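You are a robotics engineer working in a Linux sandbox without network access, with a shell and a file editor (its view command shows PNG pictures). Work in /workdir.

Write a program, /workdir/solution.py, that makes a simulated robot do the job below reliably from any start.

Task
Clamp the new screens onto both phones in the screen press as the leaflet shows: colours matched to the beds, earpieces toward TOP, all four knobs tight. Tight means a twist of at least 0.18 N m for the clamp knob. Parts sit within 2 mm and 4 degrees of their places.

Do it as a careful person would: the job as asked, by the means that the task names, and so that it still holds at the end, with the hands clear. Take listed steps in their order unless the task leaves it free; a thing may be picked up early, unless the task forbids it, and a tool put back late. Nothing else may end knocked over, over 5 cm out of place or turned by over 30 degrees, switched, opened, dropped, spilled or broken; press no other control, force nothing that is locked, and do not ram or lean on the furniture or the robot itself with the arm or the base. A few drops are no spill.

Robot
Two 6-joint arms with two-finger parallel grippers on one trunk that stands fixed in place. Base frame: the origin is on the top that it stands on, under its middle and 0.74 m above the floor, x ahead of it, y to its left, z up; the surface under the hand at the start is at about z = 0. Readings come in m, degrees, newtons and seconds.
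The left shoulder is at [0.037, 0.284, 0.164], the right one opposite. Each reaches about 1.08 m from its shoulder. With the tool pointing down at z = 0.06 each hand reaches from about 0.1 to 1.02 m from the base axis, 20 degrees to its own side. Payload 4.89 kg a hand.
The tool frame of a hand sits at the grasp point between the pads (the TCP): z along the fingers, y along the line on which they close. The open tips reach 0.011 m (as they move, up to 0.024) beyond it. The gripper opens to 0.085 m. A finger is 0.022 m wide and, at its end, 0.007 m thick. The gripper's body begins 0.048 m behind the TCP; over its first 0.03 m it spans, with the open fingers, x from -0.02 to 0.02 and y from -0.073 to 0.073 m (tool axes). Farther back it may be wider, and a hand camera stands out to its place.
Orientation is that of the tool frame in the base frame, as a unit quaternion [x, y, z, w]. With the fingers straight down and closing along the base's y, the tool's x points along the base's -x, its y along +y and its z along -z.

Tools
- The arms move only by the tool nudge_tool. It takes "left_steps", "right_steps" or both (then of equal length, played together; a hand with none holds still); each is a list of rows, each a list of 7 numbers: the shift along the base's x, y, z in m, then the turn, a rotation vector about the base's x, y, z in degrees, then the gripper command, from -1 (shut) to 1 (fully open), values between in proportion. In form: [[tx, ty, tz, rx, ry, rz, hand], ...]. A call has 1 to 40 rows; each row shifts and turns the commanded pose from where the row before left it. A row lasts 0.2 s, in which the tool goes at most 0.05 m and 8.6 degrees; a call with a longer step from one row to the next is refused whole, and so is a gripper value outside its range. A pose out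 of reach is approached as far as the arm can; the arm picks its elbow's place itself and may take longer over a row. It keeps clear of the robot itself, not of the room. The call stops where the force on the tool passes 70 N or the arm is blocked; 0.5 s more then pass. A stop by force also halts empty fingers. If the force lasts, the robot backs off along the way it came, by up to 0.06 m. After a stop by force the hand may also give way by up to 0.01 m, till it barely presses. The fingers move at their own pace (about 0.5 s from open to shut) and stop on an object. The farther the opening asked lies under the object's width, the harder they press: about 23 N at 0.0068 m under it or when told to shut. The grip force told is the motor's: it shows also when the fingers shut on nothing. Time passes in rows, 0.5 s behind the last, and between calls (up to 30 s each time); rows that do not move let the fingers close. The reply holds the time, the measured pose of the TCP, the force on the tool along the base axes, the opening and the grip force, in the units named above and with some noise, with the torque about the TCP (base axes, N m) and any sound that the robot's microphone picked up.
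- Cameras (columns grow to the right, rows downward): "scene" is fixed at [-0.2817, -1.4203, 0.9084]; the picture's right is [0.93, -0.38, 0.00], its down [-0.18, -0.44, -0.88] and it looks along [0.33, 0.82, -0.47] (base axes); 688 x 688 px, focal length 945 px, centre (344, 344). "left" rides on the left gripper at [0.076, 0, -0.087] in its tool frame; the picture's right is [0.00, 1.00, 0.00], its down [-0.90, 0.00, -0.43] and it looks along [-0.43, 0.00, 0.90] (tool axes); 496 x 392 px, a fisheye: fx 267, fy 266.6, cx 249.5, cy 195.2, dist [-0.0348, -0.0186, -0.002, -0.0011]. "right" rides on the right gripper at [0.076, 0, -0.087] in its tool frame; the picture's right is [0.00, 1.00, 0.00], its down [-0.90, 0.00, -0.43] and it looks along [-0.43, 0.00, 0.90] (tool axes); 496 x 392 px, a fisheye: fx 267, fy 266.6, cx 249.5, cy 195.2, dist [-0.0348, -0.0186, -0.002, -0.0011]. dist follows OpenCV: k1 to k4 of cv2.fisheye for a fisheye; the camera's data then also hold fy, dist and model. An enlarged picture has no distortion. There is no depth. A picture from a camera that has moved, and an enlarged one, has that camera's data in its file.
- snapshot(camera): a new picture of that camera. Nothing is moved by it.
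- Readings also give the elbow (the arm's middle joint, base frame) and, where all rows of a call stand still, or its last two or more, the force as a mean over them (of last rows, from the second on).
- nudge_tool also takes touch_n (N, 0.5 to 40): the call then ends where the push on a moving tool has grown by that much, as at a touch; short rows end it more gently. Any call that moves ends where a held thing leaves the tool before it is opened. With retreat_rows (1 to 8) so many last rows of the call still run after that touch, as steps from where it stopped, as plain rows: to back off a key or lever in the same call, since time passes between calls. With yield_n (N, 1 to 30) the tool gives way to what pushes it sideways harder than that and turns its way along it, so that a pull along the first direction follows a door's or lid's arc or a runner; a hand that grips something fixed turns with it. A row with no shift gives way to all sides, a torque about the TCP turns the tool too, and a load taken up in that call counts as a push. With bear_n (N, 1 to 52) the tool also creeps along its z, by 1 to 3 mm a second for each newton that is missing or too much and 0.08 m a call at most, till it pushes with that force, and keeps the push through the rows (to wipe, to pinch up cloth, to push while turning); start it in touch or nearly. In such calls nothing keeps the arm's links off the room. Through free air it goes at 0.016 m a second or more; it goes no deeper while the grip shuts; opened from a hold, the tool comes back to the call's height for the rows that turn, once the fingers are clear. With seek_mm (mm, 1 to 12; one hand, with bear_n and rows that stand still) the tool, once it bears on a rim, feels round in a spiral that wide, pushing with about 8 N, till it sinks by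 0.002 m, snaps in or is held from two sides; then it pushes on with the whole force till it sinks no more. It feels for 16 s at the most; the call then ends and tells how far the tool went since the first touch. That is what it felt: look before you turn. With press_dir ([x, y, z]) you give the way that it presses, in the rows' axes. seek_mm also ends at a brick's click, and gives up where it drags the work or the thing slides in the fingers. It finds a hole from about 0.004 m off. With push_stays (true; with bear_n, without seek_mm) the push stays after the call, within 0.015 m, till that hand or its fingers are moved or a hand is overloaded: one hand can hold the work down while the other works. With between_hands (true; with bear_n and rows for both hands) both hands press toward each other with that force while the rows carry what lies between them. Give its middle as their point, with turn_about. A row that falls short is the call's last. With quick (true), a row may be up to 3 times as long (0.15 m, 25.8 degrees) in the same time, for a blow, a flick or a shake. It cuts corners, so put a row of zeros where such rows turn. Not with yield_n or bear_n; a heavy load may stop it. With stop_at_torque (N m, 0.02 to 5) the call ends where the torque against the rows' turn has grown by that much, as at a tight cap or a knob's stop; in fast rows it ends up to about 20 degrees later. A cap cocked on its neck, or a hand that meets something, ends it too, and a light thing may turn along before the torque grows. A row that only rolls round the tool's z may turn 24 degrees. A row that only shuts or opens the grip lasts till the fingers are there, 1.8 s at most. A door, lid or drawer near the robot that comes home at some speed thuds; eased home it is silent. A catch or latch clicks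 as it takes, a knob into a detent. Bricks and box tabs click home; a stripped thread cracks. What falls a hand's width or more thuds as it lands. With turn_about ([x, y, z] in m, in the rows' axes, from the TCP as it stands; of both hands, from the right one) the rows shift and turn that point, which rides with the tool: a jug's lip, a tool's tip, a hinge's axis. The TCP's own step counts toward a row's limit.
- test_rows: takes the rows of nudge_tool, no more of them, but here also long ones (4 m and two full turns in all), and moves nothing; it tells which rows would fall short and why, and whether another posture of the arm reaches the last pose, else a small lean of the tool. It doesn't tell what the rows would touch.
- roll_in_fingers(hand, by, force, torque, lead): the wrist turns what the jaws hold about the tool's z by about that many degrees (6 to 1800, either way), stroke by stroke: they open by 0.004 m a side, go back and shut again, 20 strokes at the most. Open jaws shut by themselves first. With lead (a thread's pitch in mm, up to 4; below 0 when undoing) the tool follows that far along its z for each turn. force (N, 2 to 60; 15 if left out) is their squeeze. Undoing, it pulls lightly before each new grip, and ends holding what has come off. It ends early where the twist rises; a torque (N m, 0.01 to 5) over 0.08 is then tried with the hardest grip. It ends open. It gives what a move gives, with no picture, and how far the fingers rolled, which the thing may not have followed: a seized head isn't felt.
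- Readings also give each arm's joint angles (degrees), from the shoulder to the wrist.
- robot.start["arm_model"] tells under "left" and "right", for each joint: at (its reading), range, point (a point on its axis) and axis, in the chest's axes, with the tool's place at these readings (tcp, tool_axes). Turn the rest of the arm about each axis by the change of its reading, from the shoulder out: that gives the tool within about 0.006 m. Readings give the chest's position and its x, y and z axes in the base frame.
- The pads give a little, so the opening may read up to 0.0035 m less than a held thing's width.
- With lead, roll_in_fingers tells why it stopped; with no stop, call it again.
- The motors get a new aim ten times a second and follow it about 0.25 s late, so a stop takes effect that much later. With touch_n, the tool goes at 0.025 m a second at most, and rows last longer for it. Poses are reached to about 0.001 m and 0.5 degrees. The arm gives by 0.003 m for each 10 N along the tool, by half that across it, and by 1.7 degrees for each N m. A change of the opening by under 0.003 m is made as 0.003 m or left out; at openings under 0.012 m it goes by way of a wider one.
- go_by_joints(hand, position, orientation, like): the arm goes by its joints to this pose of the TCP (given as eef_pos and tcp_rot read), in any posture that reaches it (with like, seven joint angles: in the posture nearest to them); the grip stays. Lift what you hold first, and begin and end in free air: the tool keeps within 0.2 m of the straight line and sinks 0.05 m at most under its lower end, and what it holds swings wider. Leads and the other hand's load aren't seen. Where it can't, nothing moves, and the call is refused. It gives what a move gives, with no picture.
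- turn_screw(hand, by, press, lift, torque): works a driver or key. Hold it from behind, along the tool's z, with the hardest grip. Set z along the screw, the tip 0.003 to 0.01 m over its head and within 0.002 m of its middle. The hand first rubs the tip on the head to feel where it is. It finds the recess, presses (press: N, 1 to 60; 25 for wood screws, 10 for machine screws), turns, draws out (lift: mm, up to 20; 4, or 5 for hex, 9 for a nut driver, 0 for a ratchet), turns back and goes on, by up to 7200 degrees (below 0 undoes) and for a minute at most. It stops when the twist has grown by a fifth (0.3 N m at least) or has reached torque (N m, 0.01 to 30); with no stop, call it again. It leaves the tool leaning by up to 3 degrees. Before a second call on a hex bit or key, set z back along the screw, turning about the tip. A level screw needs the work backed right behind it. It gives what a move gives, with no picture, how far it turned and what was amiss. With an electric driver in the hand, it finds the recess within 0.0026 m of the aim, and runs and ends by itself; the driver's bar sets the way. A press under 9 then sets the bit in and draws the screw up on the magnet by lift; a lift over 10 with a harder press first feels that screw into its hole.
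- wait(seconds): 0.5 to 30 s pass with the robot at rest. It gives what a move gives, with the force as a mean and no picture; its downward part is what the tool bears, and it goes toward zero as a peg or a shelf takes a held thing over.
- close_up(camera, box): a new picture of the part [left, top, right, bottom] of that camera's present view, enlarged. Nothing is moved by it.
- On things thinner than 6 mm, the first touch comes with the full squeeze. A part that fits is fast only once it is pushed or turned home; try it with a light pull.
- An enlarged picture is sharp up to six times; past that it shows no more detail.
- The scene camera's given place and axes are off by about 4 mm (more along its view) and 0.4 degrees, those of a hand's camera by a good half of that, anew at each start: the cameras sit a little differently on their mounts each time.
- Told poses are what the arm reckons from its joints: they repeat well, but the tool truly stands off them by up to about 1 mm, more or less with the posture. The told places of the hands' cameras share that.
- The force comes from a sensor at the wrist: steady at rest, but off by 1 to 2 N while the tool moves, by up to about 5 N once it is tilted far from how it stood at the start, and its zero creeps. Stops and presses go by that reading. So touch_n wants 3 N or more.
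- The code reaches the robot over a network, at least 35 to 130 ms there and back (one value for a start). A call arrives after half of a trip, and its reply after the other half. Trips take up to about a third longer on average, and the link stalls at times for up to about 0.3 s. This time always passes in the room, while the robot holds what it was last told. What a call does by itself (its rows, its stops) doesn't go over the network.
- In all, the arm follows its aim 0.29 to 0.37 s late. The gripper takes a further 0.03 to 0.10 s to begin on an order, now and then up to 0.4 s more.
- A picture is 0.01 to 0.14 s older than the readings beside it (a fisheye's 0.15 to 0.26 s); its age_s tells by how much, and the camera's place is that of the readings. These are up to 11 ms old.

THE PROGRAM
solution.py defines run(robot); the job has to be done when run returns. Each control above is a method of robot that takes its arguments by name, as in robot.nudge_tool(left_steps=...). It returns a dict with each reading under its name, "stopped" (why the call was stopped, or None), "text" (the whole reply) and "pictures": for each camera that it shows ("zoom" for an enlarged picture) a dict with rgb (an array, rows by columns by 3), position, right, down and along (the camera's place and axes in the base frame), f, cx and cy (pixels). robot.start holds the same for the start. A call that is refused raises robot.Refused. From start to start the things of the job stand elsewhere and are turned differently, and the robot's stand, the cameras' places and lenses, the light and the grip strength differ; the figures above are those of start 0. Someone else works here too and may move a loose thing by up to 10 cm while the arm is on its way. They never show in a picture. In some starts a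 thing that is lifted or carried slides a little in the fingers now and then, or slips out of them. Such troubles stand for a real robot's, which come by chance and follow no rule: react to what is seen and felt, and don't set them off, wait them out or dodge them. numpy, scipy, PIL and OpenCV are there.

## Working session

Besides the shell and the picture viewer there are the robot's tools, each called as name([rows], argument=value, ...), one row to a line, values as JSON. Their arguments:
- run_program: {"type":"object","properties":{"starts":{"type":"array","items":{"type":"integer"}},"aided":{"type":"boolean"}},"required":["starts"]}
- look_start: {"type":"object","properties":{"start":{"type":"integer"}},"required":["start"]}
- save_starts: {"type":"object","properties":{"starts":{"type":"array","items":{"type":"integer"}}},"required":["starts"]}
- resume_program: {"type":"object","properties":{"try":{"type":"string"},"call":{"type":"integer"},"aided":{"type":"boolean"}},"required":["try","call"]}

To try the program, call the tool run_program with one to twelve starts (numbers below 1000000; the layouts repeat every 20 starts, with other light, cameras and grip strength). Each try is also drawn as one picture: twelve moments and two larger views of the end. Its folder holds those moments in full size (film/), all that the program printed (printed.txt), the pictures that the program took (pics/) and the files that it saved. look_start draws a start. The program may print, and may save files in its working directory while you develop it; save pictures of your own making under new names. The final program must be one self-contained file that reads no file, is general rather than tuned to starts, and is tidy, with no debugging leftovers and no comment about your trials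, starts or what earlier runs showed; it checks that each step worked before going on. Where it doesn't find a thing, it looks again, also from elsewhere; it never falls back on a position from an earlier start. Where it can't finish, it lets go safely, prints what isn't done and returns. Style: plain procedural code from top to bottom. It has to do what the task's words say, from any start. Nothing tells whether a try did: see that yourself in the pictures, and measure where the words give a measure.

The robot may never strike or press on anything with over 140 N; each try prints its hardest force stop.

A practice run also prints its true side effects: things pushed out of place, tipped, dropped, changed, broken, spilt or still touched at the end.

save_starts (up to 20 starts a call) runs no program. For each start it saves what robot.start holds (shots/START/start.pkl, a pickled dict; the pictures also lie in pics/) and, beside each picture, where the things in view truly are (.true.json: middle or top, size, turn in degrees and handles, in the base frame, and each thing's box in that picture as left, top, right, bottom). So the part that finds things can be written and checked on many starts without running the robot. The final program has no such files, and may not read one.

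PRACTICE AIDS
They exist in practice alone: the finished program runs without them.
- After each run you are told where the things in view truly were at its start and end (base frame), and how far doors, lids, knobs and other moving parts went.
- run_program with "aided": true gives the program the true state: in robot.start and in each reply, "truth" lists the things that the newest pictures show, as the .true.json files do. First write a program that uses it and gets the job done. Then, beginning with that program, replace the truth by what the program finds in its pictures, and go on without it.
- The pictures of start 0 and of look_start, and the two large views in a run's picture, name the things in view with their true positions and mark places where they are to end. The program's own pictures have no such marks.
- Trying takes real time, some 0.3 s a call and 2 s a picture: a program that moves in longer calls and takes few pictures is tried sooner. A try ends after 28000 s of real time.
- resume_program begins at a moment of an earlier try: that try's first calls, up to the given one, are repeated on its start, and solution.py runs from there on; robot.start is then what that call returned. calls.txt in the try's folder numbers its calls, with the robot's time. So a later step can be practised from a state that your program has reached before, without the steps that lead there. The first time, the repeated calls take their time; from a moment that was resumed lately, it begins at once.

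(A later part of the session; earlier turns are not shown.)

```bash
cd /workdir && cat dev/src/30_vision.py dev/src/40_find.py
```

```text
# ---------------------------------------------------------------- outlines

def segment(start, end, spacing=0.003):
    """An outline is an array of short strokes, each a pair of points. These lie along a line."""
    span = np.subtract(end, start)
    points = np.linspace(start, end, int(norm(span) / spacing) + 2)
    return np.stack([points, points + 1e-4 * span / norm(span)], 1)


def rectangle(length, width, corner, x=0.0, y=0.0, z=0.0, spacing=0.003):
    a, b = length / 2, width / 2
    sides = [segment((corner - a, s * b, 0), (a - corner, s * b, 0), spacing) for s in (-1, 1)]
    ends = [segment((s * a, corner - b, 0), (s * a, b - corner, 0), spacing / 1.5) for s in (-1, 1)]
    return np.vstack(sides + ends) + (x, y, z)


def circle(radius, x=0.0, z=0.0, count=22):
    turns = np.arange(count)[:, None] * 2 * np.pi / count + (0, 1e-4 / radius)
    return np.stack([radius * np.cos(turns), radius * np.sin(turns), 0 * turns], -1) + (x, 0, z)


@lru_cache
def edges_of(kind, colour=None):
    """The edges on top of a thing, in its frame; of a knob, all of them."""
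    if kind == "beds":
        return np.vstack([rectangle(*size, 0.006, y=side * BED_Y, spacing=0.005)
                          for side in (-1, 1) for size in ((0.112, 0.048), (0.088, 0.034))])
    if kind == "knob":
        return np.vstack([circle(DRUM_RADIUS, z=z, count=44) for z in (0, -DRUM_HEIGHT)]
                         + [circle(BOSS_RADIUS, z=z) for z in (-DRUM_HEIGHT, -SIZE[kind][2])]
                         + [circle(0.003, z=-SIZE[kind][2], count=12)])
    if kind == "bar":
        return np.vstack([rectangle(0.1896, 0.0156, 0.001, spacing=0.004), circle(0.004, -STUD_X), circle(0.004, STUD_X)])
    edges = [rectangle(0.124, 0.057, 0.009)]
    if kind == "body":
        edges += [rectangle(0.009, 0.038, 0.002, -0.0495), rectangle(0.058, 0.038, 0.002, -0.010),
                  rectangle(0.1167, 0.0498, 0.008, spacing=0.006), rectangle(0.1183, 0.0512, 0.008, spacing=0.006)]
    if kind == "screen":
        edges += [rectangle(0.009, 0.013, 0.0015, 0.0425, -0.0185, spacing=0.001)]
    if kind == "screen" and colour == "white":
        edges += [rectangle(0.098, 0.051, 0.003, -0.001, spacing=0.005)]
    return np.vstack(edges)


def outline(thing, view):
    """The edges of a thing that a camera sees, in the thing's frame."""
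    kind, edges = thing["kind"], edges_of(thing["kind"], thing["colour"])
    if kind == "bar" and tilt(thing["pose"]) > 45:
        return apply(BAR_FLANK, rectangle(0.1896, 0.0096, 0.001, spacing=0.004))
    if kind != "knob":
        return edges
    eye, height = (inv(thing["pose"]) @ view["pose"])[:3, 3], SIZE[kind][2]
    aside = np.cross(eye, (0, 0, 1)) / (norm(eye[:2]) + 1e-9)
    flanks = ((DRUM_RADIUS, -0.001, 0.001 - DRUM_HEIGHT), (BOSS_RADIUS, -0.001 - DRUM_HEIGHT, 0.001 - height))
    edges = np.vstack([edges] + [segment((0, 0, high), (0, 0, low), 0.002) + side * radius * aside
                                 for radius, high, low in flanks for side in (-1, 1)])
    rays = (eye - edges[:, 0]) / norm(eye - edges[:, 0], axis=1)[:, None]
    x, y, z = (edges[:, 0] + rays * np.arange(0.001, 0.03, 0.001)[:, None, None]).T
    inside = np.hypot(x, y) < np.where(z > -DRUM_HEIGHT, DRUM_RADIUS, BOSS_RADIUS) - 0.0002
    hidden = (inside & (z < 0) & (z > -height)).any(1)
    end_on = np.abs((rays * (edges[:, 1] - edges[:, 0])).sum(1)) > 0.9e-4
    return edges[~hidden & ~end_on]


# ---------------------------------------------------------------- finding outlines in pictures

def project(view, points):
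    """The pixels of points in the base frame, for a plain lens or a fisheye."""
    local = apply(inv(view["pose"]), points)
    x, y, z = local[..., 0], local[..., 1], local[..., 2]
    if "dist" in view:
        aside = np.hypot(x, y) + 1e-12
        angle = np.minimum(np.arctan2(aside, z), 1.4)
        scale = angle * np.polyval([*view["dist"][::-1], 1], angle ** 2) / aside
    else:
        scale = 1 / np.maximum(z, 1e-3)
    return np.stack([view["cx"] + view["f"] * scale * x, view["cy"] + view["f"] * scale * y], -1)


def sample(image, pixels):
    """The colours at these pixels; NaN outside the picture."""
    return cv2.remap(image, pixels.astype(np.float32), None, cv2.INTER_LINEAR, borderValue=(np.nan,) * 3)


def square(middle, half, step):
    """A grid of cells on a level plane round a pose: its first cell's position, its step and its width in cells."""
    return middle[:3, 3] - (half, half, 0), step, next_fast_len(int(2 * half / step))


def flatten(view, grid):
    """A picture as it lies on a grid."""
    origin, step, count = grid
    rows, columns = np.indices((count, count))
    points = origin + step * np.dstack([columns, rows, 0 * rows])
    blur = max(0.5, 0.4 * step * view["f"] / norm(points.mean((0, 1)) - view["pose"][:3, 3]))
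    return sample(cv2.GaussianBlur(view["rgb"], (0, 0), blur), project(view, points))


def edge_spectrum(image):
    """The spectrum of an image's edges, each with its direction and little of its contrast."""
    dy, dx = np.gradient(image, axis=(0, 1))
    xx, yy, xy = (dx * dx).sum(2), (dy * dy).sum(2), (dx * dy).sum(2)
    field = np.nan_to_num(np.dstack([yy - xx, -2 * xy]) / (xx + yy + 25)[..., None])
    return fft2(cv2.GaussianBlur(field, (0, 0), 0.8) @ np.array([1, 1j], np.complex64))


def match(spectrum, edges, step):
    """How well a flat outline follows an image's edges, for each shift by rows and columns."""
    columns, rows, _ = np.rint(edges[:, 0] / step).astype(int).T % len(spectrum)
    template = np.zeros_like(spectrum)
    np.add.at(template, (rows, columns), np.exp(2j * np.angle((edges[:, 1] - edges[:, 0]) @ (1, 1j, 0))))
    return ifft2(spectrum * fft2(template).conj()).real / len(edges)


def peaks(scores, grid, yaws, least):
    """The peaks in some score maps on a grid, one map for each yaw: (score, pose), best first."""
    origin, step, _ = grid
    best, turn = np.max(scores, 0), np.argmax(scores, 0)
    cells = np.argwhere((best >= least) & (best == maximum_filter(best, int(0.02 / step))))
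    found = [(best[row, column], frame(*origin + (column * step, row * step, 0), yaws[turn[row, column]]))
             for row, column in cells]
    return sorted(found, key=lambda place: -place[0])


def search(image, grid, edges, yaws, least):
    """The places in a flattened picture where an outline follows its edges."""
    spectrum = edge_spectrum(image)
    return peaks([match(spectrum, apply(frame(yaw=yaw), edges), grid[1]) for yaw in yaws], grid, yaws, least)


def align(views, thing, guesses):
    """Shifts each guess at a thing's pose, level and by up to 25 mm, to where all pictures bear it out best."""
    step = 0.0007 if thing["kind"] == "knob" else 0.0015
    cells, spectra, found = int(0.025 / step), {}, []
    for guess in guesses:
        level = round(guess[2, 3] / 0.006) * 0.006
        grid = square(frame(*guesses[0][:2, 3], level), SIZE[thing["kind"]][0] / 2 + 0.035, step)
        if level not in spectra:
            spectra[level] = [edge_spectrum(flatten(view, grid)) for view in views]
        scores = 0
        for view, spectrum in zip(views, spectra[level]):
            eye = view["pose"][:3, 3]
            rays = apply(guess, outline(dict(thing, pose=guess), view)) - eye
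            scores += match(spectrum, eye + rays * (level - eye[2]) / rays[..., 2:] - grid[0], step) * np.sqrt(len(rays))
        window = np.roll(scores, (cells, cells), (0, 1))[:2 * cells + 1, :2 * cells + 1]
        row, column = np.unravel_index(window.argmax(), window.shape)
        found.append((window.max(), moved(guess, step * np.array([column - cells, row - cells, 0]))))
    return found


def find_edges(view, strokes, reach):
    """For each stroke: whether it is in the picture and whether an edge lies within reach across it,
    that edge's pixel and its normal in mm a pixel."""
    pixels, ahead = project(view, strokes).transpose(1, 0, 2)
    normal = (ahead - pixels)[:, ::-1] * (1, -1) / norm(ahead - pixels, axis=1)[:, None]
    scale = view["f"] / max(apply(inv(view["pose"]), strokes)[..., 2].mean(), 0.05)
    count = int(8 * reach * scale) + 8
    offsets = np.arange(-count - 24, count + 25) / 8
    profile = sample(view["rgb"], pixels[:, None] + normal[:, None] * offsets[:, None])
    slope = 8 * np.nan_to_num(norm(gaussian_filter1d(profile, 7, axis=1, order=1), axis=2))[:, 24:-24]
    offsets = offsets[24:-24]
    crest = (slope[:, 1:-1] > slope[:, :-2]) & (slope[:, 1:-1] >= slope[:, 2:]) & (slope[:, :-2] * slope[:, 2:] > 0)
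    merit = slope[:, 1:-1] * crest * (1 - 0.7 * (offsets[1:-1] / offsets[-1]) ** 2)
    pixels = pixels + normal * offsets[1:-1][merit.argmax(1), None]
    return np.isfinite(profile[:, count + 24, 0]), merit.max(1) > 3, pixels, 1000 * normal / scale


def adjust(model, values, thing, slack, reaches):
    """Fits a thing's outline to pictures. model turns some values, of which slack gives the likely size, into
    the thing's pose and the views. Gives better values, and how many strokes were found and how many missed."""
    def misfit(values):
        pose, views = model(values)
        return np.concatenate([((project(view, apply(pose, strokes[:, 0])) - pixels) * normal).sum(1)[good]
                               for view, strokes, (_, good, pixels, normal) in zip(views, outlines, found)])

    def cost(values):
        miss = misfit(values) / (250 * reach)
        return np.r_[np.sign(miss) * np.sqrt(np.log1p(miss ** 2)) * 0.4, values / slack]

    for reach in reaches:
        pose, views = model(values)
        outlines = [outline(dict(thing, pose=pose), view) for view in views]
        found = [find_edges(view, apply(pose, strokes), reach) for view, strokes in zip(views, outlines)]
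        values = least_squares(cost, values, x_scale=slack, max_nfev=15).x
    hits = np.sum(np.abs(misfit(values)) < 500 * reaches[-1])
    return values, hits, sum(max(shown.sum(), len(shown) / 2) for shown, *_ in found) - hits


def measure(views, thing, guesses, slack, enough=1.0):
    """A thing's pose; None if the pictures don't show it. The first guess is the likeliest: it stands
    if more than the share enough of its outline is found."""
    likeliest, *others = align(views, thing, guesses)
    distance = np.mean([gap(view["pose"], guesses[0])[0] for view in views])
    fits, reaches = [], np.array([0.003, 0.0015, 0.001]) * max(1, distance / 0.17)
    for _, start in [likeliest] + sorted(others, key=lambda place: -place[0])[:24 if thing["kind"] == "knob" else 6]:
        def model(values):
            pivot = levelled(thing["kind"], start)
            return pivot @ small(values) @ inv(pivot) @ start, views

        values, hits, misses = adjust(model, np.zeros(6), thing, np.array(slack, float), reaches)
        fits.append((hits * (1 if fits else 1.04) - misses, hits / (hits + misses), model(values)[0]))
        if fits[0][1] > enough:
            break
    _, share, pose = max(fits, key=lambda fit: fit[0])
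    return pose if share > 0.6 else None


# ---------------------------------------------------------------- telling things apart

RED, GREEN, BLUE = (1, -1, 0), (-1, 2, -1), (-1, 0, 1)
YELLOW, COOL = (1, 1, -2), (-2, 1, 1)
MAT_COLOUR = np.array([0.667, 1, 0.83])


def patch(view, pose, x, y, length, width):
    """The colours on a rectangle in a thing's frame, one to a row."""
    xs, ys = np.meshgrid(x + np.linspace(-0.5, 0.5, 9) * length, y + np.linspace(-0.5, 0.5, 9) * width)
    return sample(view["rgb"], project(view, apply(pose, np.stack([xs, ys, 0 * xs], -1)))).reshape(-1, 3)


def hue_of(colours, hue):
    """How far colours lean toward a hue, whatever their brightness."""
    return colours @ np.array(hue) / (colours.sum(-1) + 10)


def tint(colours, hue, percentile=50):
    return np.percentile(hue_of(colours, hue), percentile)


def is_mat(colours):
    return (hue_of(colours, GREEN) > 0.135) & (colours.mean(-1) > 45)


def white_balance(views):
    """The gains for red, green and blue that take a camera's cast out of the mat's colour."""
    colours = np.vstack([MAT_COLOUR] + [view["rgb"][is_mat(view["rgb"])] for view in views])
    return np.float32(MAT_COLOUR / np.median(colours / colours[:, 1:2], 0))


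def balanced(view, gains):
    return dict(view, rgb=np.minimum(view["rgb"] * gains, 255 * gains.min()))


def identify_slab(view, pose):
    """Which of the phone-sized parts lies at a pose, turned so that x points to its earpiece; or None."""
    face, middle = patch(view, pose, 0, 0, 0.11, 0.045), patch(view, pose, -0.01, 0, 0.04, 0.03)
    if tint(face, RED, 15) > 0.1:
        return dict(kind="pad", colour=None, pose=pose)
    if not abs(tint(middle, COOL)) < 0.22:
        return None
    for turned in (pose, pose @ frame(yaw=180)):
        blue_strip = tint(patch(view, turned, -0.0495, 0, 0.012, 0.03), BLUE, 75) - tint(middle, BLUE)
        yellow_strip = tint(patch(view, turned, 0.017, 0, 0.01, 0.03), YELLOW, 85) - tint(middle, YELLOW)
        if blue_strip > 0.06 and yellow_strip > 0.1:
            rim = np.median([patch(view, turned, -0.01, side * 0.022, 0.05, 0.001) for side in (-1, 1)])
            return dict(kind="body", colour="white" if rim > 1.1 * np.median(middle) else "black", pose=turned)
        label, beside = (tint(patch(view, turned, 0.0425, y, 0.007, 0.01), GREEN, 60) for y in (-0.0185, 0.0185))
        if label > 0.1 and label - beside > 0.1:
            ends = min(np.median(patch(view, turned, x, 0, 0.004, 0.036)) for x in (-0.057, 0.057))
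            white = ends > max(110, 1.6 * np.percentile(patch(view, turned, 0, 0, 0.09, 0.04).mean(1), 10))
            return dict(kind="screen", colour="white" if white else "black", pose=turned)
    dark, light = np.percentile(face.mean(1), (5, 95))
    if dark > max(90, 0.5 * light) and abs(tint(face, COOL)) < 0.13:
        return dict(kind="plate", colour=None, pose=pose)
    return None


def is_bar(view, pose):
    """Whether brass or its glare runs along a pose, and stands out from what is beside it and beyond its ends."""
    core = frame(*apply(pose, (0, 0, -SIZE["bar"][2] / 2)), *angles(pose)[:2])
    along = patch(view, core, 0, 0, 0.15, 0.004)
    around = [patch(view, core, 0, y, 0.15, 0.004) for y in (-0.022, 0.022)]
    around += [patch(view, core, x, 0, 0.006, 0.024) for x in (-0.109, 0.109)]
    brass = tint(along, YELLOW, 75)
    if brass > 0.2 and np.median(along[:, 0]) > 110 and tint(along, RED) < 0.15 and tint(along, COOL, 85) < 0.05:
        return not any(tint(area, YELLOW, 80) > 0.6 * brass for area in around)
    return np.median(along) > 200 and all(tint(area, COOL, 20) > 0.1 for area in around)


def is_knob(view, pose):
    """Whether a spot is grey, with the green mat or a blue rest most of the way round it."""
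    around = sample(view["rgb"], project(view, apply(pose, circle(0.026, count=32))))
    return abs(tint(patch(view, pose, 0, 0, 0.013, 0.013), YELLOW)) < 0.06 and tint(around, COOL, 22) > 0.1


def identify(view, kind, pose):
    """What lies at a pose that has this kind's shape; or None."""
    if kind in SLABS:
        return identify_slab(view, pose)
    return dict(kind=kind, colour=None, pose=pose) if (is_bar if kind == "bar" else is_knob)(view, pose) else None


def spot_shapes(view, kind, grid, least):
    """The places in a picture that have this kind's shape, with its top near a grid: (score, pose), best first."""
    image = flatten(view, grid)
    if kind != "knob":
        shape = edges_of("pad") if kind in SLABS else rectangle(0.19, 0.0155, 0.001)
        return search(image, grid, shape, range(0, 180, 4 if kind in SLABS else 2), least)
    greys = [~((hue_of(image, COOL) > 0.1) | (image.mean(2) > limit)) for limit in np.geomspace(20, 170, 10)]
    radius = grid[1] * np.hypot(*np.mgrid[-10:11, -10:11])
    core, ring = radius < 0.011, (radius > 0.022) & (radius < 0.029)
    blobs = [cv2.filter2D(grey.astype(float), -1, core / core.sum() - ring / ring.sum()) for grey in greys]
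    return peaks(blobs, grid, [0] * len(blobs), least)


def distinct(things, distance):
    """Those of some things that don't lie close to one before them."""
    kept = []
    for thing in things:
        if all(apart(thing["pose"], other["pose"]) > distance for other in kept):
            kept.append(thing)
    return kept


def find_things(views):
    """The loose things in some survey pictures, as most of these have them; the best attested first."""
    sightings = []
    for view, (kind, top) in product(views, (("pad", 0.016), ("bar", 0.01), ("knob", 0.014))):
        places = spot_shapes(view, kind, square(raised(view["aim"], top), 0.36, 0.003), 0.6)
        named = [dict(thing, score=score) for score, pose in places if (thing := identify(view, kind, pose))]
        sightings += distinct(named, 0.4 * SIZE[kind][0])
    for thing in sightings:
        thing["votes"] = sum(seen["score"] ** 4 for seen in like(thing, sightings) if apart(seen["pose"], thing["pose"]) < 0.015)
    return distinct(sorted(sightings, key=lambda thing: -thing["votes"] - thing["score"]), 0.027)


def postures(kind, aslant):
    """The ways in which a thing may lie, from a level pose that is about right."""
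    if kind == "knob":
        steps = {0: 360, 22: 30, 46: 10, 68: 30, 90: 10, 112: 30, 135: 30, 158: 30, 180: 360}
        return [frame(yaw=yaw, pitch=pitch) for pitch, step in steps.items() for yaw in range(0, 360, step)]
    if kind == "bar":
        ways = ((-3, -1.5, 0, 1.5, 3), (0, -4, 4, -9, 9, -15, 15) if aslant else (0,), (0, 90))
    elif aslant:
        ways = ((-3, 0, 3, 177, 180, 183), (0, -7, 7, -15, 15, -25, 25), (0, -12, 12, -25, 25))
    else:
        ways = ((-4, -2, 0, 2, 4), (0,), (0,))
    return [frame(0, 0, 0, *way) for way in product(*ways)]


def examine(views, thing, lost=False):
    """A thing that should lie about at its pose, as some pictures show it; None if it isn't there.
    One that was lost or has moved must be known by its marks; else it is enough that nothing speaks against it."""
    kind, expected = thing["kind"], thing["pose"]
    guesses = [lying(kind, levelled(kind, expected) @ posture, support)
               for posture in postures(kind, lost) for support in SUPPORTS]
    pose = measure(views, thing, [expected] + guesses, (5, 5, 3, 0.1 if kind == "bar" else 3, 3, 5))
    if pose is None:
        return None
    if kind == "knob":
        turn = (bearing(pose[:, 2]), tilt(pose)) if 10 < tilt(pose) < 170 else (0, 180 * (tilt(pose) > 90))
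        return dict(thing, pose=frame(*pose[:3, 3], *turn))
    named = list(filter(None, (identify(view, kind, pose) for view in views)))
    if not (named or lost) and close(pose, expected, 0.01, 6):
        return dict(thing, pose=pose)
    return next(iter(like(thing, named)), None)


def find_near(views, part, spot):
    """A part of this sort that isn't known yet, however it lies, in pictures of a spot; or None."""
    kind, rough = part["kind"], []
    for view, support in product(views, SUPPORTS[::2]):
        for score, pose in spot_shapes(view, kind, square(frame(*spot[:2, 3], support + 0.008), 0.28, 0.003), 0.35):
            named = like(part, filter(None, [identify(view, kind, pose)]))
            rough.append(dict(part, pose=pose, score=score + 0.5 * len(named) - apart(pose, spot)))
    for thing in distinct(sorted(rough, key=lambda thing: -thing["score"]), 0.02)[:14]:
        seen = examine(views, thing, lost=True)
        if seen and all(apart(seen["pose"], known["pose"]) > 0.012 for known in like(part, NOW["loose"] + NOW["placed"])):
            return seen
    return None


def find_beds(views):
    """The rough pose of the press's beds, but for which end is TOP; or None."""
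    found = []
    for view in views:
        grid = square(raised(view["aim"], BED_Z), 0.36, 0.003)
        found += search(flatten(view, grid), grid, edges_of("beds"), range(-90, 90, 4), 0.7)
    return max(found, key=lambda place: place[0])[1] if found else None


def find_mat(views):
    """Where the bare green mat shows: a mask and its grid."""
    mat, grid = 0, square(frame(0.35, 0.05), 0.8, 0.004)
    for view in views:
        mat = mat | cv2.morphologyEx(is_mat(flatten(view, grid)).astype(np.uint8), cv2.MORPH_OPEN, np.ones((4, 4)))
    return mat, grid


def find_room(mat, grid):
    """From the mat's outline: the x of the back wall, the y of the left wall and the leaflet's foot."""
    origin, step, _ = grid
    back, left = origin[:2] + step * np.array([np.flatnonzero(mat.sum(axis) > 0.15 / step)[-1] for axis in (0, 1)])
    ends = (-LEAFLET_WIDTH / 2, LEAFLET_WIDTH / 2)
    foot = np.vstack([segment(*((0, y, 0) for y in ends), 0.0053)] + [segment((0.002, y, 0), (0.06, y, 0), 0.002) for y in ends])
    found = search(255 * mat[..., None].astype(np.float32), grid, foot, range(-20, 21), 0.5)
    return back, left, next((pose for _, pose in found if back - 0.4 < pose[0, 3] < back - 0.1), None)


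def read_beds(view, beds):
    """The pose of the beds with x toward their TOP mark, and the side on which the white bed lies."""
    def unevenness(end):
        return sum(patch(view, beds, end * 0.0505, side * BED_Y, 0.005, 0.016).mean(1).std() for side in (-1, 1))

    if unevenness(-1) > unevenness(1):
        beds = beds @ frame(yaw=180)
    return beds, max((-1, 1), key=lambda side: np.median(patch(view, beds, 0, side * BED_Y, 0.08, 0.028)))
```

```bash
cd /workdir && cat dev/src/50_survey.py
```

```text
# ---------------------------------------------------------------- looking round

def begin(robot):
    """Notes what the robot tells of itself and parks both arms."""
    note(robot.start)
    lens = robot.start["pictures"]
    NOW.update(lens=lens, mount={hand: inv(tool(hand)) @ camera_pose(lens[hand]) for hand in HANDS},
               base={hand: np.array(robot.start["arm_model"][hand]["point"][0][:2]) for hand in HANDS},
               correction=dict.fromkeys(HANDS, np.eye(4)), gains=dict.fromkeys(HANDS, np.ones(3, np.float32)),
               opening=dict.fromkeys(HANDS, FULL_OPEN), room=[block(frame(0.6, 0, 0.3), 1, 2, 0.3)],
               beds={}, working=None, surveys=0, loose=[], placed=[], missed=[], failed=[], blocked=[])
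    NOW["parked"] = {hand: arm_spheres(hand, stations(hand)[-1]) for hand in HANDS}
    for hand in HANDS:
        pass_through(robot, hand, [raised(tool(hand), 0.06), *stations(hand)])


def survey(robot):
    """Pictures of the whole table. Each survey looks from other places than the one before."""
    views, variant = [], (0, 1, -1)[NOW["surveys"] % 3]
    NOW["surveys"] += 1
    for hand in sorted(HANDS, key=lambda hand: hand != NOW["working"]):
        use(robot, hand)
        if rise(robot, hand):
            set_opening(robot, hand, FULL_OPEN)
        own = []
        for y, twists in ((0.05, (-135, -45, 45, 135)), (0.31, (135, 45, -45, -135))):
            spot = frame(0.35 + 0.02 * variant, SIDE[hand] * y + 0.04, 0.42)
            for twist in twists:
                above = spot @ frame(yaw=to_polar(hand, spot @ DOWN)[0] + twist + 20 * variant)
                if travel(robot, hand, above @ DOWN):
                    aim = above @ frame(0.095, 0, -0.42)
                    own.append(dict(look(robot, hand, corners(aim, 0.55, 0.55)), aim=frame(*aim[:3, 3])))
        gains = white_balance(own)
        NOW["gains"][hand] = NOW["gains"][hand] * gains
        views += [balanced(view, gains) for view in own]
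    return views


def list_loose(views):
    """Adds to the loose things that are known: of each sort the best attested, as many as are needed."""
    def near(thing, poses):
        return any(apart(thing["pose"], pose) < 0.03 for pose in poses)

    NOW["mat"] = find_mat(views)
    for thing in sorted(find_things(views), key=lambda thing: near(thing, NOW["missed"])):
        x, y = (inv(NOW["leaflet"]) @ thing["pose"])[:2, 3]
        printed = x > 0 and abs(y) < LEAFLET_WIDTH / 2
        known = [other["pose"] for other in like(thing, NOW["loose"] + NOW["placed"])]
        needed = 4 if thing["kind"] == "knob" else 1 if thing["colour"] else 2
        if len(known) < needed and not (near(thing, known) or printed or on_press(thing["pose"])):
            NOW["loose"].append(thing)


def look_near(robot, part, spot):
    """Looks for a part round a spot, from several sides, and notes it if it is found."""
    middle = frame(*spot[:2, 3], 0.02)
    for hand in (NOW["working"], OTHER[NOW["working"]]):
        use(robot, hand)
        views, swing = [], to_polar(hand, middle @ DOWN)[0]
        for lean, twist in product((-10, -35, 35), (-135, -45, 45, 135, 90, 0, -90)):
            pose = middle @ frame(yaw=swing + twist, pitch=lean) @ frame(0.03, 0, 0.22) @ DOWN
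            if len(views) < 4 and travel(robot, hand, pose):
                set_opening(robot, hand, FULL_OPEN)
                views.append(look(robot, hand, corners(middle, 0.3, 0.3)))
        if len(views) > 1:
            NOW["loose"] += filter(None, [find_near(views, part, spot)])
            return


def fixtures(back, left):
    """The fixed obstacles: table, walls, leaflet, the robot's mast and the press with its pins and studs."""
    press, sheet = NOW["press"], NOW["leaflet"] @ frame(pitch=-LEAFLET_SLOPE) @ frame(LEAFLET_LENGTH / 2)
    blocks = [block(frame(z=-0.003), 3, 3, 0.1), block(frame(back + 0.1, 0, 2), 0.2, 3, 2),
              block(frame(0, left + 0.1, 2), 3, 0.2, 2), block(sheet, LEAFLET_LENGTH, LEAFLET_WIDTH, 0.2, 0.008),
              block(frame(z=0.06), 0, 0, 0.06, 0.055), block(raised(press, PRESS_SIZE[2]), *PRESS_SIZE)]
    posts = [(x, y, PIN_TOP) for x, y in PINS] + [(STUD_X, 0, STUD_TOP)]
    spots = {(a * x, b * y + side * BED_Y, top) for x, y, top in posts for a, b, side in product((-1, 1), repeat=3)}
    return blocks + [block(press @ frame(x, y, top - 0.003), 0, 0, top, 0.003) for x, y, top in spots]


def calibrate(robot, hand, rough):
    """Looks at the empty beds from many sides. That tells where they are for this arm, and how its camera sits."""
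    use(robot, hand)
    swing = to_polar(hand, rough @ DOWN)[0]
    middle = frame(*rough[:3, 3], swing)
    spots = [frame(z=0.24), frame(z=0.12, yaw=-150), frame(z=0.12, yaw=-75), frame(z=0.12, yaw=75), frame(z=0.12, yaw=150),
             frame(0, 0.06, 0.14), frame(0, -0.06, 0.14), frame(0.06, 0, 0.14), frame(0.05, 0, 0.13, pitch=25)]
    views = [look(robot, hand, corners(rough, 0.135, 0.16)) for spot in spots if travel(robot, hand, middle @ spot @ DOWN)]
    grid, yaws = square(rough, 0.12, 0.001), bearing(rough[:, 0]) + np.arange(-5, 6)
    matches = [search(flatten(view, grid), grid, edges_of("beds"), yaws, 0.4)[:1] for view in views]
    if sum(map(len, matches)) < 5:
        return False

    def model(values):
        return (rough @ small([*values[6:9], 0, 0, values[9]]),
                [dict(view, pose=view["pose"] @ small(values[:6])) for view in views])

    def mismatch(values):
        beds, corrected = model(values)
        misses = [project(new, corners(beds, 0.1, 0.1)) - project(old, corners(pose, 0.1, 0.1))
                  for new, old, found in zip(corrected, views, matches) for _, pose in found]
        return np.r_[np.ravel(misses) / 10, values / slack]

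    slack = np.array([2, 2, 2, 0.3, 0.3, 0.3, 20, 20, 1, 10])
    values = least_squares(mismatch, np.zeros(10), loss="soft_l1", x_scale=slack).x
    values, hits, misses = adjust(model, values, dict(kind="beds", colour=None), slack, (0.003, 0.0015, 0.001))
    if hits < 4 * misses:
        return False
    beds, views = model(values)
    NOW["correction"][hand] = small(values[:6])
    NOW["beds"][hand], NOW["white_side"] = read_beds(views[0], beds)
    return True


def get_bearings(robot):
    """Finds the press, the room and the parts."""
    views = []
    for _ in range(3):
        views += survey(robot)
        beds, (back, left, NOW["leaflet"]) = find_beds(views), find_room(*find_mat(views))
        if beds is None or NOW["leaflet"] is None:
            continue
        NOW["press"] = raised(beds, -BED_Z)
        NOW["room"] = fixtures(back, left)
        list_loose(views)
        if all(hand in NOW["beds"] or calibrate(robot, hand, beds) for hand in (NOW["working"], OTHER[NOW["working"]])):
            NOW["press"] = raised(NOW["beds"][NOW["working"]], -BED_Z)
            NOW["room"] = fixtures(back, left)
            return
    raise RuntimeError("the press and its leaflet were not found")
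```

```bash
cd /workdir && cat dev/src/60_job.py
```

```text
# ---------------------------------------------------------------- choosing a hold

def on_end(pose):
    """Whether a knob stands about upright or upside down."""
    return abs(tilt(pose) - 90) > 65


def upper_face(thing):
    """Where to grip a thing as it lies: a frame on top of it, and how far below that the finger tips go."""
    kind, pose = thing["kind"], thing["pose"]
    if kind == "knob":
        upright = -180 * (tilt(pose) > 90) if on_end(pose) else -tilt(pose)
        top = pose @ frame(z=-DRUM_HEIGHT / 2, pitch=upright) @ frame(z=DRUM_HEIGHT / 2)
        return top, min(GRIP_DEPTH[kind], top[2, 3] - bottom(kind, pose) - 0.001)
    if kind == "bar" and tilt(pose) > 45:
        return pose @ BAR_FLANK, GRIP_DEPTH[kind] / 2
    return pose, min(GRIP_DEPTH[kind], max(pose[2, 3] - 0.0005, SIZE[kind][2] - 0.0005))


def holds(thing):
    """The ways to hold a thing, each with a cost: the tool's pose in the thing's frame. The tool may lean
    about the line on which the fingers close, to reach what lies close to an arm's foot or has fallen over."""
    kind, (top, depth) = thing["kind"], upper_face(thing)
    turns = range(0, 360, 30) if kind == "knob" and on_end(thing["pose"]) else (0, 180)
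    offsets = {"knob": (0,), "bar": (0, 20, -20, 45, -45, 70, -70, 90, -90)}.get(kind, (0, 12, -12, 24, -24, 42, -42))
    corner = 0.004 if kind == "knob" else 0.008
    for turn, lean, offset in product(turns, (0, 15, -15, 30, -30, 45, -45), offsets):
        tip = frame(offset / 1000 - corner * np.sign(lean), 0, 0.011 * abs(np.sin(np.radians(lean))) - depth, pitch=lean)
        hold = inv(thing["pose"]) @ top @ frame(yaw=turn) @ tip @ frame(z=finger_reach(SIZE[kind][1])) @ DOWN
        yield np.hypot(lean, tilt(hold @ DOWN)) / 14 + (lean < 0) + abs(offset) / 8, hold


def alike(kind, pose):
    """The poses in which a thing lies just as it does in this one."""
    turns = {"body": (0,), "screen": (0,), "knob": range(0, 360, 30)}.get(kind, (0, 180))
    return [pose @ frame(yaw=turn) for turn in turns]


def spare_places(thing, posture):
    """Poses on the bare mat where a thing can be set down for a new grip: first those from which
    it can be taken and turned upright, and of these the nearest."""
    kind, near = thing["kind"], thing["pose"]
    mat, (origin, step, _) = NOW["mat"]
    footprint = rectangle(SIZE[kind][0] + 0.02, SIZE[kind][1] + 0.04, 0, spacing=0.008)[:, 0]
    footprint = np.vstack([footprint, footprint / 2, footprint / 5])
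    heading, blocks, places = bearing(near[:, 2 if kind == "knob" else 0]), obstacles(), []
    for turn in (0, -45, 45, -90, 90, -135, 135, 180):
        spots = [frame(x, y, 0.012, heading + turn) for x in np.arange(0.15, 0.55, 0.025) for y in np.arange(-0.4, 0.55, 0.025)]
        bare = []
        for spot in sorted(spots, key=lambda spot: apart(spot, near)):
            points = apply(spot, footprint)
            columns, rows, _ = np.rint((points - origin) / step).astype(int).T
            if (mat[rows, columns].all() and all(apart(spot, frame(*base)) > 0.22 for base in NOW["base"].values())
                    and keeps_off(np.c_[points, np.zeros(len(points))], blocks, 0.012)):
                bare.append(dict(thing, pose=lying(kind, spot @ posture)))
        for there in distinct(bare, 0.1)[:4]:
            handy = any(tilt(hold @ DOWN) < MOST_LEAN and plan_fetch(hand, there, hold)
                        for (_, hold), hand in product(holds(there), HANDS))
            places.append((apart(there["pose"], near) + abs(turn) / 1000 - handy, there["pose"]))
    spins = range(0, 360, 30) if kind == "knob" and not on_end(posture) else (0,)
    return [place @ frame(yaw=spin) for _, place in sorted(places, key=lambda place: place[0]) for spin in spins]


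def hovering(kind, place):
    """A thing's pose above its place, clear of the studs if that is on the press."""
    return lying(kind, place, STUD_TOP + 0.015 if on_press(place) else LIFT)


def lifted(thing, hold):
    """The tool's pose once it has lifted a thing: back the way it came, or straight up from between the pins."""
    return (raised if on_press(thing["pose"]) else backed)(thing["pose"] @ hold, LIFT)


def open_fingers(kind, hold):
    return hand_spheres(span(kind, inv(hold)) + PLAY)


def is_blocked(pose):
    """Whether the fingers have met something on their way down to about this pose."""
    return any(apart(backed(pose, -0.02), backed(other, -0.02)) < 0.015 and abs(pose[:3, 1] @ other[:3, 1]) > 0.9
               for other in NOW["blocked"])


def plan_fetch(hand, thing, hold):
    """The free path on which the open fingers come down round a thing, and a little farther; or None."""
    gripped = thing["pose"] @ hold
    path = line(backed(gripped, LOOK_BACK + 0.02), backed(gripped, 0.02)) + line(backed(gripped, 0.02), gripped, 0.005)
    free = is_free(hand, path[::-1], open_fingers(thing["kind"], hold), obstacles(thing, 0.005), 0)
    return path + [backed(gripped, -0.004)] if free and not is_blocked(gripped) else None


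def can_seat(hand, kind, hold, place, blocks, margin):
    """Whether the shut fingers can come down to a place, and the open ones leave it."""
    seated = place @ hold
    return (is_free(hand, line(backed(seated, LIFT), seated, 0.007)[::-1], open_fingers(kind, hold), blocks, margin)
            and is_free(hand, line(hovering(kind, place) @ hold, seated, 0.007),
                        hand_spheres(span(kind, inv(hold))), blocks, margin - 0.001))


def plan_carry(hand, thing, hold, place):
    """A free path on which a gripped thing gets to a place; or None."""
    kind, blocks = thing["kind"], obstacles(but=thing)
    if not can_seat(hand, kind, hold, place, blocks, 0):
        return None
    above = hovering(kind, place) @ hold
    carry = next(routes(hand, lifted(thing, hold), above, load_spheres(kind, inv(hold)), blocks), None)
    return carry and carry + line(above, raised(place @ hold, -0.003))


def choose_hold(robot, thing, places):
    """The easiest hand, hold and place that the robot can do, with that hand ready; or None.
    places gives for each hand the poses that would do."""
    options = []
    for hand, (cost, hold) in product(HANDS, holds(thing)):
        gripped = thing["pose"] @ hold
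        out, _, twist = to_polar(hand, gripped)[1:4]
        cost += 3 * sum(other == hand and close(pose, gripped, 0.008, 10) for other, pose in NOW["failed"])
        options.append((cost + 0.5 * (hand != NOW["working"]) + (out > 0.8) + abs(twist) / 300, hand, hold))
    for _, hand, hold in sorted(options, key=lambda option: option[0]):
        fetch = plan_fetch(hand, thing, hold)
        for place in places[hand] if fetch else []:
            carry = tilt(place @ hold @ DOWN) < MOST_LEAN and plan_carry(hand, thing, hold, place)
            if not carry:
                continue
            use(robot, hand)
            set_opening(robot, hand, span(thing["kind"], inv(hold)) + PLAY)
            approach = next(routes(hand, tool(hand), fetch[0], open_fingers(thing["kind"], hold), obstacles()), None)
            if not (approach and in_reach(robot, hand, approach, fetch)):
                break
            if in_reach(robot, hand, approach, fetch, carry):
                return hand, hold, place
    return None


def plan_shift(robot, thing, goal):
    """A hand, hold and place for a thing: its goal, else the mat for a new grip. A bar that lies on its
    side is set down aslant, to fall flat. A knob that lies upside down is put on its side, if need be by two steps."""
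    kind = thing["kind"]
    goals = {hand: sorted(alike(kind, NOW["beds"][hand] @ goal), key=lambda place: gap(thing["pose"], place)[1])
             for hand in HANDS}
    choice = choose_hold(robot, thing, goals)
    for posture in [frame()] + {"bar": [frame(roll=42)], "knob": [frame(pitch=90), frame(pitch=180)]}.get(kind, []):
        choice = choice or choose_hold(robot, thing, dict.fromkeys(HANDS, spare_places(thing, posture)))
    return choice


# ---------------------------------------------------------------- picking up and putting down

def holding(hand):
    return NOW["opening"][hand] == 0 and abs(NOW[hand + "_grip_width"] - NOW["span"]) < 0.004


def let_go(robot, hand):
    """Opens the fingers and draws them back."""
    set_opening(robot, hand, NOW["span"] + PLAY)
    slide(robot, hand, backed(tool(hand), LIFT), 0.01)


def look_at(robot, hand, kind, pose):
    length, width, thickness = SIZE[kind]
    return look(robot, hand, corners(pose, length + 0.04, width + 0.04, thickness))


def sight(robot, hand, thing, gripped):
    """A thing that should lie about here, seen from two places behind the tool's pose; or None."""
    views = []
    for spots in ([frame(-0.03, side * 0.045, -0.11) for side in (1, -1)], [frame(z=-LOOK_BACK)]):
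        if any(travel(robot, hand, gripped @ spot) for spot in spots):
            views.append(look_at(robot, hand, thing["kind"], thing["pose"]))
    return examine(views, thing) if views else None


def measure_grip(robot, hand, thing):
    """A held thing's pose in the tool's frame, where it may have slid, tipped or turned; None if it isn't seen."""
    view, before = look_at(robot, hand, thing["kind"], tool(hand) @ NOW["grip"]), DOWN @ NOW["grip"]
    pads = frame(z=0.004 - finger_reach(NOW["span"]))
    turns, tips = (0, -3, 3, -6, 6) if thing["kind"] == "bar" else (0,), sorted(range(-40, 41, 4), key=abs)
    guesses = [pads @ frame(z=-sunk, yaw=turn, pitch=tip) @ inv(pads) @ before
               for sunk, turn, tip in product((0, 0.003, 0.006, 0.01, -0.003), turns, tips)]
    view = dict(view, pose=DOWN @ inv(tool(hand)) @ view["pose"])
    pose = measure([view], thing, guesses, (5, 1, 2, 1, 3, 2), 0.75 if thing["kind"] == "knob" else 0.85)
    return None if pose is None else DOWN @ pose


def grip(robot, hand, gripped):
    """Comes down along the open fingers, feeling for anything in their way, and shuts them. Tells whether they hold."""
    if settle(robot, hand, backed(gripped, 0.022)):
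        arrived = slide(robot, hand, backed(tool(hand), -0.022), 0.004, touch_n=5)
        if close(tool(hand), gripped, 0.0035, 3):
            if not arrived:
                slide(robot, hand, backed(tool(hand), 0.0015))
            set_opening(robot, hand, 0)
        else:
            NOW["blocked"].append(gripped)
    if not holding(hand):
        let_go(robot, hand)
    return holding(hand)


def pick(robot, hand, thing, hold):
    """Grips a thing and lifts it. Tells whether the fingers got hold of it."""
    gripped, fetch = thing["pose"] @ hold, plan_fetch(hand, thing, hold)
    NOW["span"] = span(thing["kind"], inv(hold))
    if not (fetch and travel(robot, hand, fetch[0]) and in_reach(robot, hand, fetch) and grip(robot, hand, gripped)):
        return False
    NOW["grip"] = inv(tool(hand)) @ thing["pose"]
    slide(robot, hand, lifted(thing, hold), 0.008)
    return True


def lower(robot, hand, kind, place):
    """Lowers a held thing till it touches. A knob then feels for its stud; a flat part that meets the sloping
    tip of a pin is moved the way in which the pin pushes it. Tells whether the thing got down to its place."""
    def height():
        return tool(hand)[2, 3] - seated[2, 3]

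    def caught():
        return holding(hand) and height() > (0.012 if not on_press(place) else 0.003 if kind in SLABS else 0.004)

    seated = place @ inv(NOW["grip"])
    if not settle(robot, hand, raised(seated, 0.028)):
        return False
    unloaded = np.array(NOW[hand + "_ft_force"])
    slide(robot, hand, raised(tool(hand), -0.031), 0.002, touch_n=4)
    if kind == "knob" and on_press(place) and caught():
        move(robot, hand, [tool(hand)] * 6, bear_n=8, seek_mm=4, press_dir=[0, 0, -1])
    for _ in range(4):
        if kind in SLABS and on_press(place) and caught():
            slide(robot, hand, raised(tool(hand), -0.0015))
            push = (NOW[hand + "_ft_force"] - unloaded) * (1, 1, 0)
            slide(robot, hand, moved(raised(tool(hand), 0.003), 0.0006 * push / max(norm(push), 1)))
            slide(robot, hand, raised(tool(hand), -0.003 - height()), 0.002, touch_n=4)
    return holding(hand) and not caught()


def put(robot, hand, thing, place):
    """Carries a held thing to a place and lets go of it once it is seated there. Tells whether it did."""
    kind, above = thing["kind"], hovering(thing["kind"], place)
    for x, y in [(0, 0)] * 3 + [(0.7, 0), (-0.7, 0), (0, 0.7), (0, -0.7)] * on_press(place):
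        if not (holding(hand) and travel(robot, hand, above @ inv(NOW["grip"]), load_spheres(kind, NOW["grip"]))):
            return False
        before, seen = NOW["grip"], measure_grip(robot, hand, thing)
        NOW["grip"] = before if seen is None else seen
        if not (close(before, NOW["grip"], 0.004, 4) and holding(hand)):
            continue
        if not can_seat(hand, kind, inv(NOW["grip"]), place, obstacles(), -0.002):
            return False
        if lower(robot, hand, kind, place @ small([x, y, 0, 0, 0, 0])):
            let_go(robot, hand)
            return True
        slide(robot, hand, above @ inv(NOW["grip"]), 0.008)
        if seen is None:
            break
    return False


def set_aside(robot, hand, thing):
    """Puts a held thing that won't go to its place down on the mat, level or else as it hangs.
    Gives the place where it should now be."""
    held = dict(thing, pose=tool(hand) @ NOW["grip"])
    for posture in (frame(), frame(0, 0, 0, 0, *angles(held["pose"])[1:])):
        for place in spare_places(held, posture):
            if not holding(hand):
                return tool(hand) @ NOW["grip"]
            if tilt(place @ inv(NOW["grip"]) @ DOWN) < MOST_LEAN and put(robot, hand, thing, place):
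                return place
    raise RuntimeError(f"there is no room to put down a {thing['kind']}")


def pushes(thing):
    """The ways to push a thing with shut fingers, as the tool's first and last pose: best
    down a steep slope, else lengthwise and toward the bare mat."""
    kind, (top, depth) = thing["kind"], upper_face(thing)
    length, width, thickness = SIZE[kind]
    way = bearing((next(iter(spare_places(thing, frame())), NOW["press"]) - top)[:, 3])
    edges = [top @ frame(yaw=turn) @ frame(-(width if turn % 180 else length) / 2)
             for turn in range(0, 360, 30 if kind == "knob" else 90)]
    edges.sort(key=lambda edge: edge[2, 0] + 0.17 * (kind != "knob") * abs(edge[:, 0] @ top[:, 1])
               - 0.02 * np.cos(np.radians(bearing(edge[:, 0]) - way)))
    for edge, y, turn in product(edges, (0, 0.009, -0.009), (90, 270, 0, 180)):
        behind = frame(*edge[:3, 3], bearing(edge[:, 0])) @ frame(0, y, finger_reach(0) - min(depth, thickness - 0.001))
        if keeps_off(np.array([[*moved(top, 0.03 * behind[:3, 0])[:3, 3], thickness / 2]]), obstacles(but=thing), 0):
            yield [behind @ frame(x, yaw=turn) @ DOWN for x in (-0.014, 0.025)]


def shove(robot, thing):
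    """Pushes a thing that the fingers can't get round a little way along."""
    for (start, end), hand in product(pushes(thing), HANDS):
        path = line(raised(start, 0.06), start, 0.01) + line(start, end, 0.005)
        if is_blocked(start) or not is_free(hand, path, hand_spheres(0), obstacles(thing, 0.005), 0):
            continue
        use(robot, hand)
        set_opening(robot, hand, 0)
        if travel(robot, hand, path[0]) and in_reach(robot, hand, path):
            if not (slide(robot, hand, start, 0.004, touch_n=5) and slide(robot, hand, end, 0.002, touch_n=12)):
                NOW["blocked"].append(start)
            slide(robot, hand, raised(tool(hand), 0.06))
            return


def lies_at(thing, place):
    """Whether a thing lies in its place, well within what is allowed."""
    pose = thing["pose"]
    return (apart(pose, place) < 0.0015 and abs(pose[2, 3] - place[2, 3]) < max(0.0025, SIZE[thing["kind"]][2] / 2)
            and min(gap(pose, turned)[1] for turned in alike(thing["kind"], place)) < 2.5)


def forget(thing):
    NOW["loose"] = [other for other in NOW["loose"] if other is not thing]


def shift(robot, thing, goal):
    """One attempt to take a loose thing to its goal, a pose in the frame of the beds.
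    Gives the thing as it was last seen, or None, and the spot where it should be."""
    choice = plan_shift(robot, thing, goal)
    if not choice:
        shove(robot, thing)
        return None, thing["pose"]
    hand, hold, place = choice
    seen = sight(robot, hand, thing, thing["pose"] @ hold)
    forget(thing)
    if not (seen and close(seen["pose"], thing["pose"], 0.04, 20)):
        return seen, thing["pose"]
    if not pick(robot, hand, seen, hold):
        NOW["failed"].append((hand, seen["pose"] @ hold))
        return seen, seen["pose"]
    if not put(robot, hand, seen, place):
        NOW["failed"].append((hand, seen["pose"] @ hold))
        return None, set_aside(robot, hand, seen) if holding(hand) else tool(hand) @ NOW["grip"]
    if thing["kind"] == "knob" and on_press(place):
        return run_down(robot, goal) and dict(thing, pose=NOW["beds"][NOW["working"]] @ goal), place
    return sight(robot, hand, dict(thing, pose=place), tool(hand) @ frame(z=LIFT)), place


def bring(robot, part):
    """Takes a part to its goal. What isn't where it should be is looked for round there, then all over the table."""
    NOW["blocked"] = []
    for _ in range(24):
        place = NOW["beds"][NOW["working"]] @ part["goal"]
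        thing = min(like(part, NOW["loose"]), key=lambda thing: apart(thing["pose"], place), default=None)
        if thing is None:
            list_loose(survey(robot))
            if not like(part, NOW["loose"]):
                look_near(robot, part, place)
        elif lies_at(thing, place):
            forget(thing)
            NOW["placed"].append(dict(part, pose=place))
            return
        else:
            seen, spot = shift(robot, thing, part["goal"])
            forget(thing)
            if seen:
                NOW["loose"].append(seen)
            else:
                NOW["missed"].append(spot)
                look_near(robot, part, spot)
    raise RuntimeError(f"a {part['kind']} could not be brought to its place")


# ---------------------------------------------------------------- the knobs

def grip_knob(robot, goal):
    """Grips the knob on a stud from straight above. Gives the hand that holds it, or None."""
    NOW["span"] = SIZE["knob"][1]
    for hand in (NOW["working"], OTHER[NOW["working"]]):
        use(robot, hand)
        stud = frame(*(NOW["beds"][hand] @ goal)[:2, 3], KNOB_GRIP_Z + finger_reach(NOW["span"]))
        gripped = stud @ frame(yaw=to_polar(hand, stud @ DOWN)[0] + 80) @ DOWN
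        if travel(robot, hand, raised(gripped, 0.04)):
            set_opening(robot, hand, NOW["span"] + PLAY)
            if grip(robot, hand, gripped):
                return hand
    return None


def roll(robot, hand, angle, squeeze, torque):
    """Turns the gripped knob down its thread. Tells whether its twist rose to the torque first."""
    reply = note(robot.roll_in_fingers(hand=hand, by=angle, force=squeeze, torque=torque, lead=PITCH))
    NOW["opening"][hand] = NOW[hand + "_grip_width"]
    return "twist" in (reply["stopped"] or "")


def run_down(robot, goal):
    """Screws a knob down to just above the bar, so that the bar stays level. Tells whether the knob is there."""
    hand = grip_knob(robot, goal)
    if hand:
        for _ in range(2):
            if roll(robot, hand, 900, 15, 0.08):
                break
        let_go(robot, hand)
    return bool(hand)


def tighten(robot, knobs):
    """Goes round the knobs, up to half a turn each, till each has stood the full twist in three rounds."""
    firm = [0] * len(knobs)
    for _, (number, knob) in product(range(20), enumerate(knobs)):
        if firm[number] < 3:
            hand = grip_knob(robot, knob["goal"])
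            if hand:
                firm[number] += roll(robot, hand, 180, 60, TORQUE)
                let_go(robot, hand)
    if min(firm) < 3:
        raise RuntimeError("a knob does not get tight")


# ---------------------------------------------------------------- the job

def list_parts():
    """The parts in the leaflet's order, each with its goal in the frame of the beds."""
    parts, top = [], 0.0
    for kind, (_, _, thickness) in SIZE.items():
        top += thickness + (THREAD if kind == "knob" else 0)
        for side, x in product((1, -1), (-STUD_X, STUD_X) if kind == "knob" else (0,)):
            colour = ("white" if side == NOW["white_side"] else "black") if kind in ("body", "screen") else None
            parts.append(dict(kind=kind, colour=colour, goal=frame(x, side * BED_Y, top)))
    return parts


def give_up(robot):
    """Sets down what the working hand holds, right where it is, and lifts the hand."""
    hand = NOW["working"]
    if hand and holding(hand):
        slide(robot, hand, raised(tool(hand), 0.02 - tool(hand)[2, 3]), 0.004, touch_n=4)
        let_go(robot, hand)
    if hand:
        rise(robot, hand)


def run(robot):
    try:
        begin(robot)
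        get_bearings(robot)
        parts = list_parts()
        for part in parts:
            bring(robot, part)
        tighten(robot, parts[-4:])
        rise(robot, NOW["working"])
        print("Both screens are clamped and all four knobs are tight.")
    except (RuntimeError, robot.Refused) as reason:
        missing = [kind for kind in SIZE if sum(part["kind"] == kind for part in NOW["placed"]) < (4 if kind == "knob" else 2)]
        print(f"Not done: {reason}. The knobs are not tight. Still to be put in place: {', '.join(missing) or 'nothing'}.")
        give_up(robot)
```

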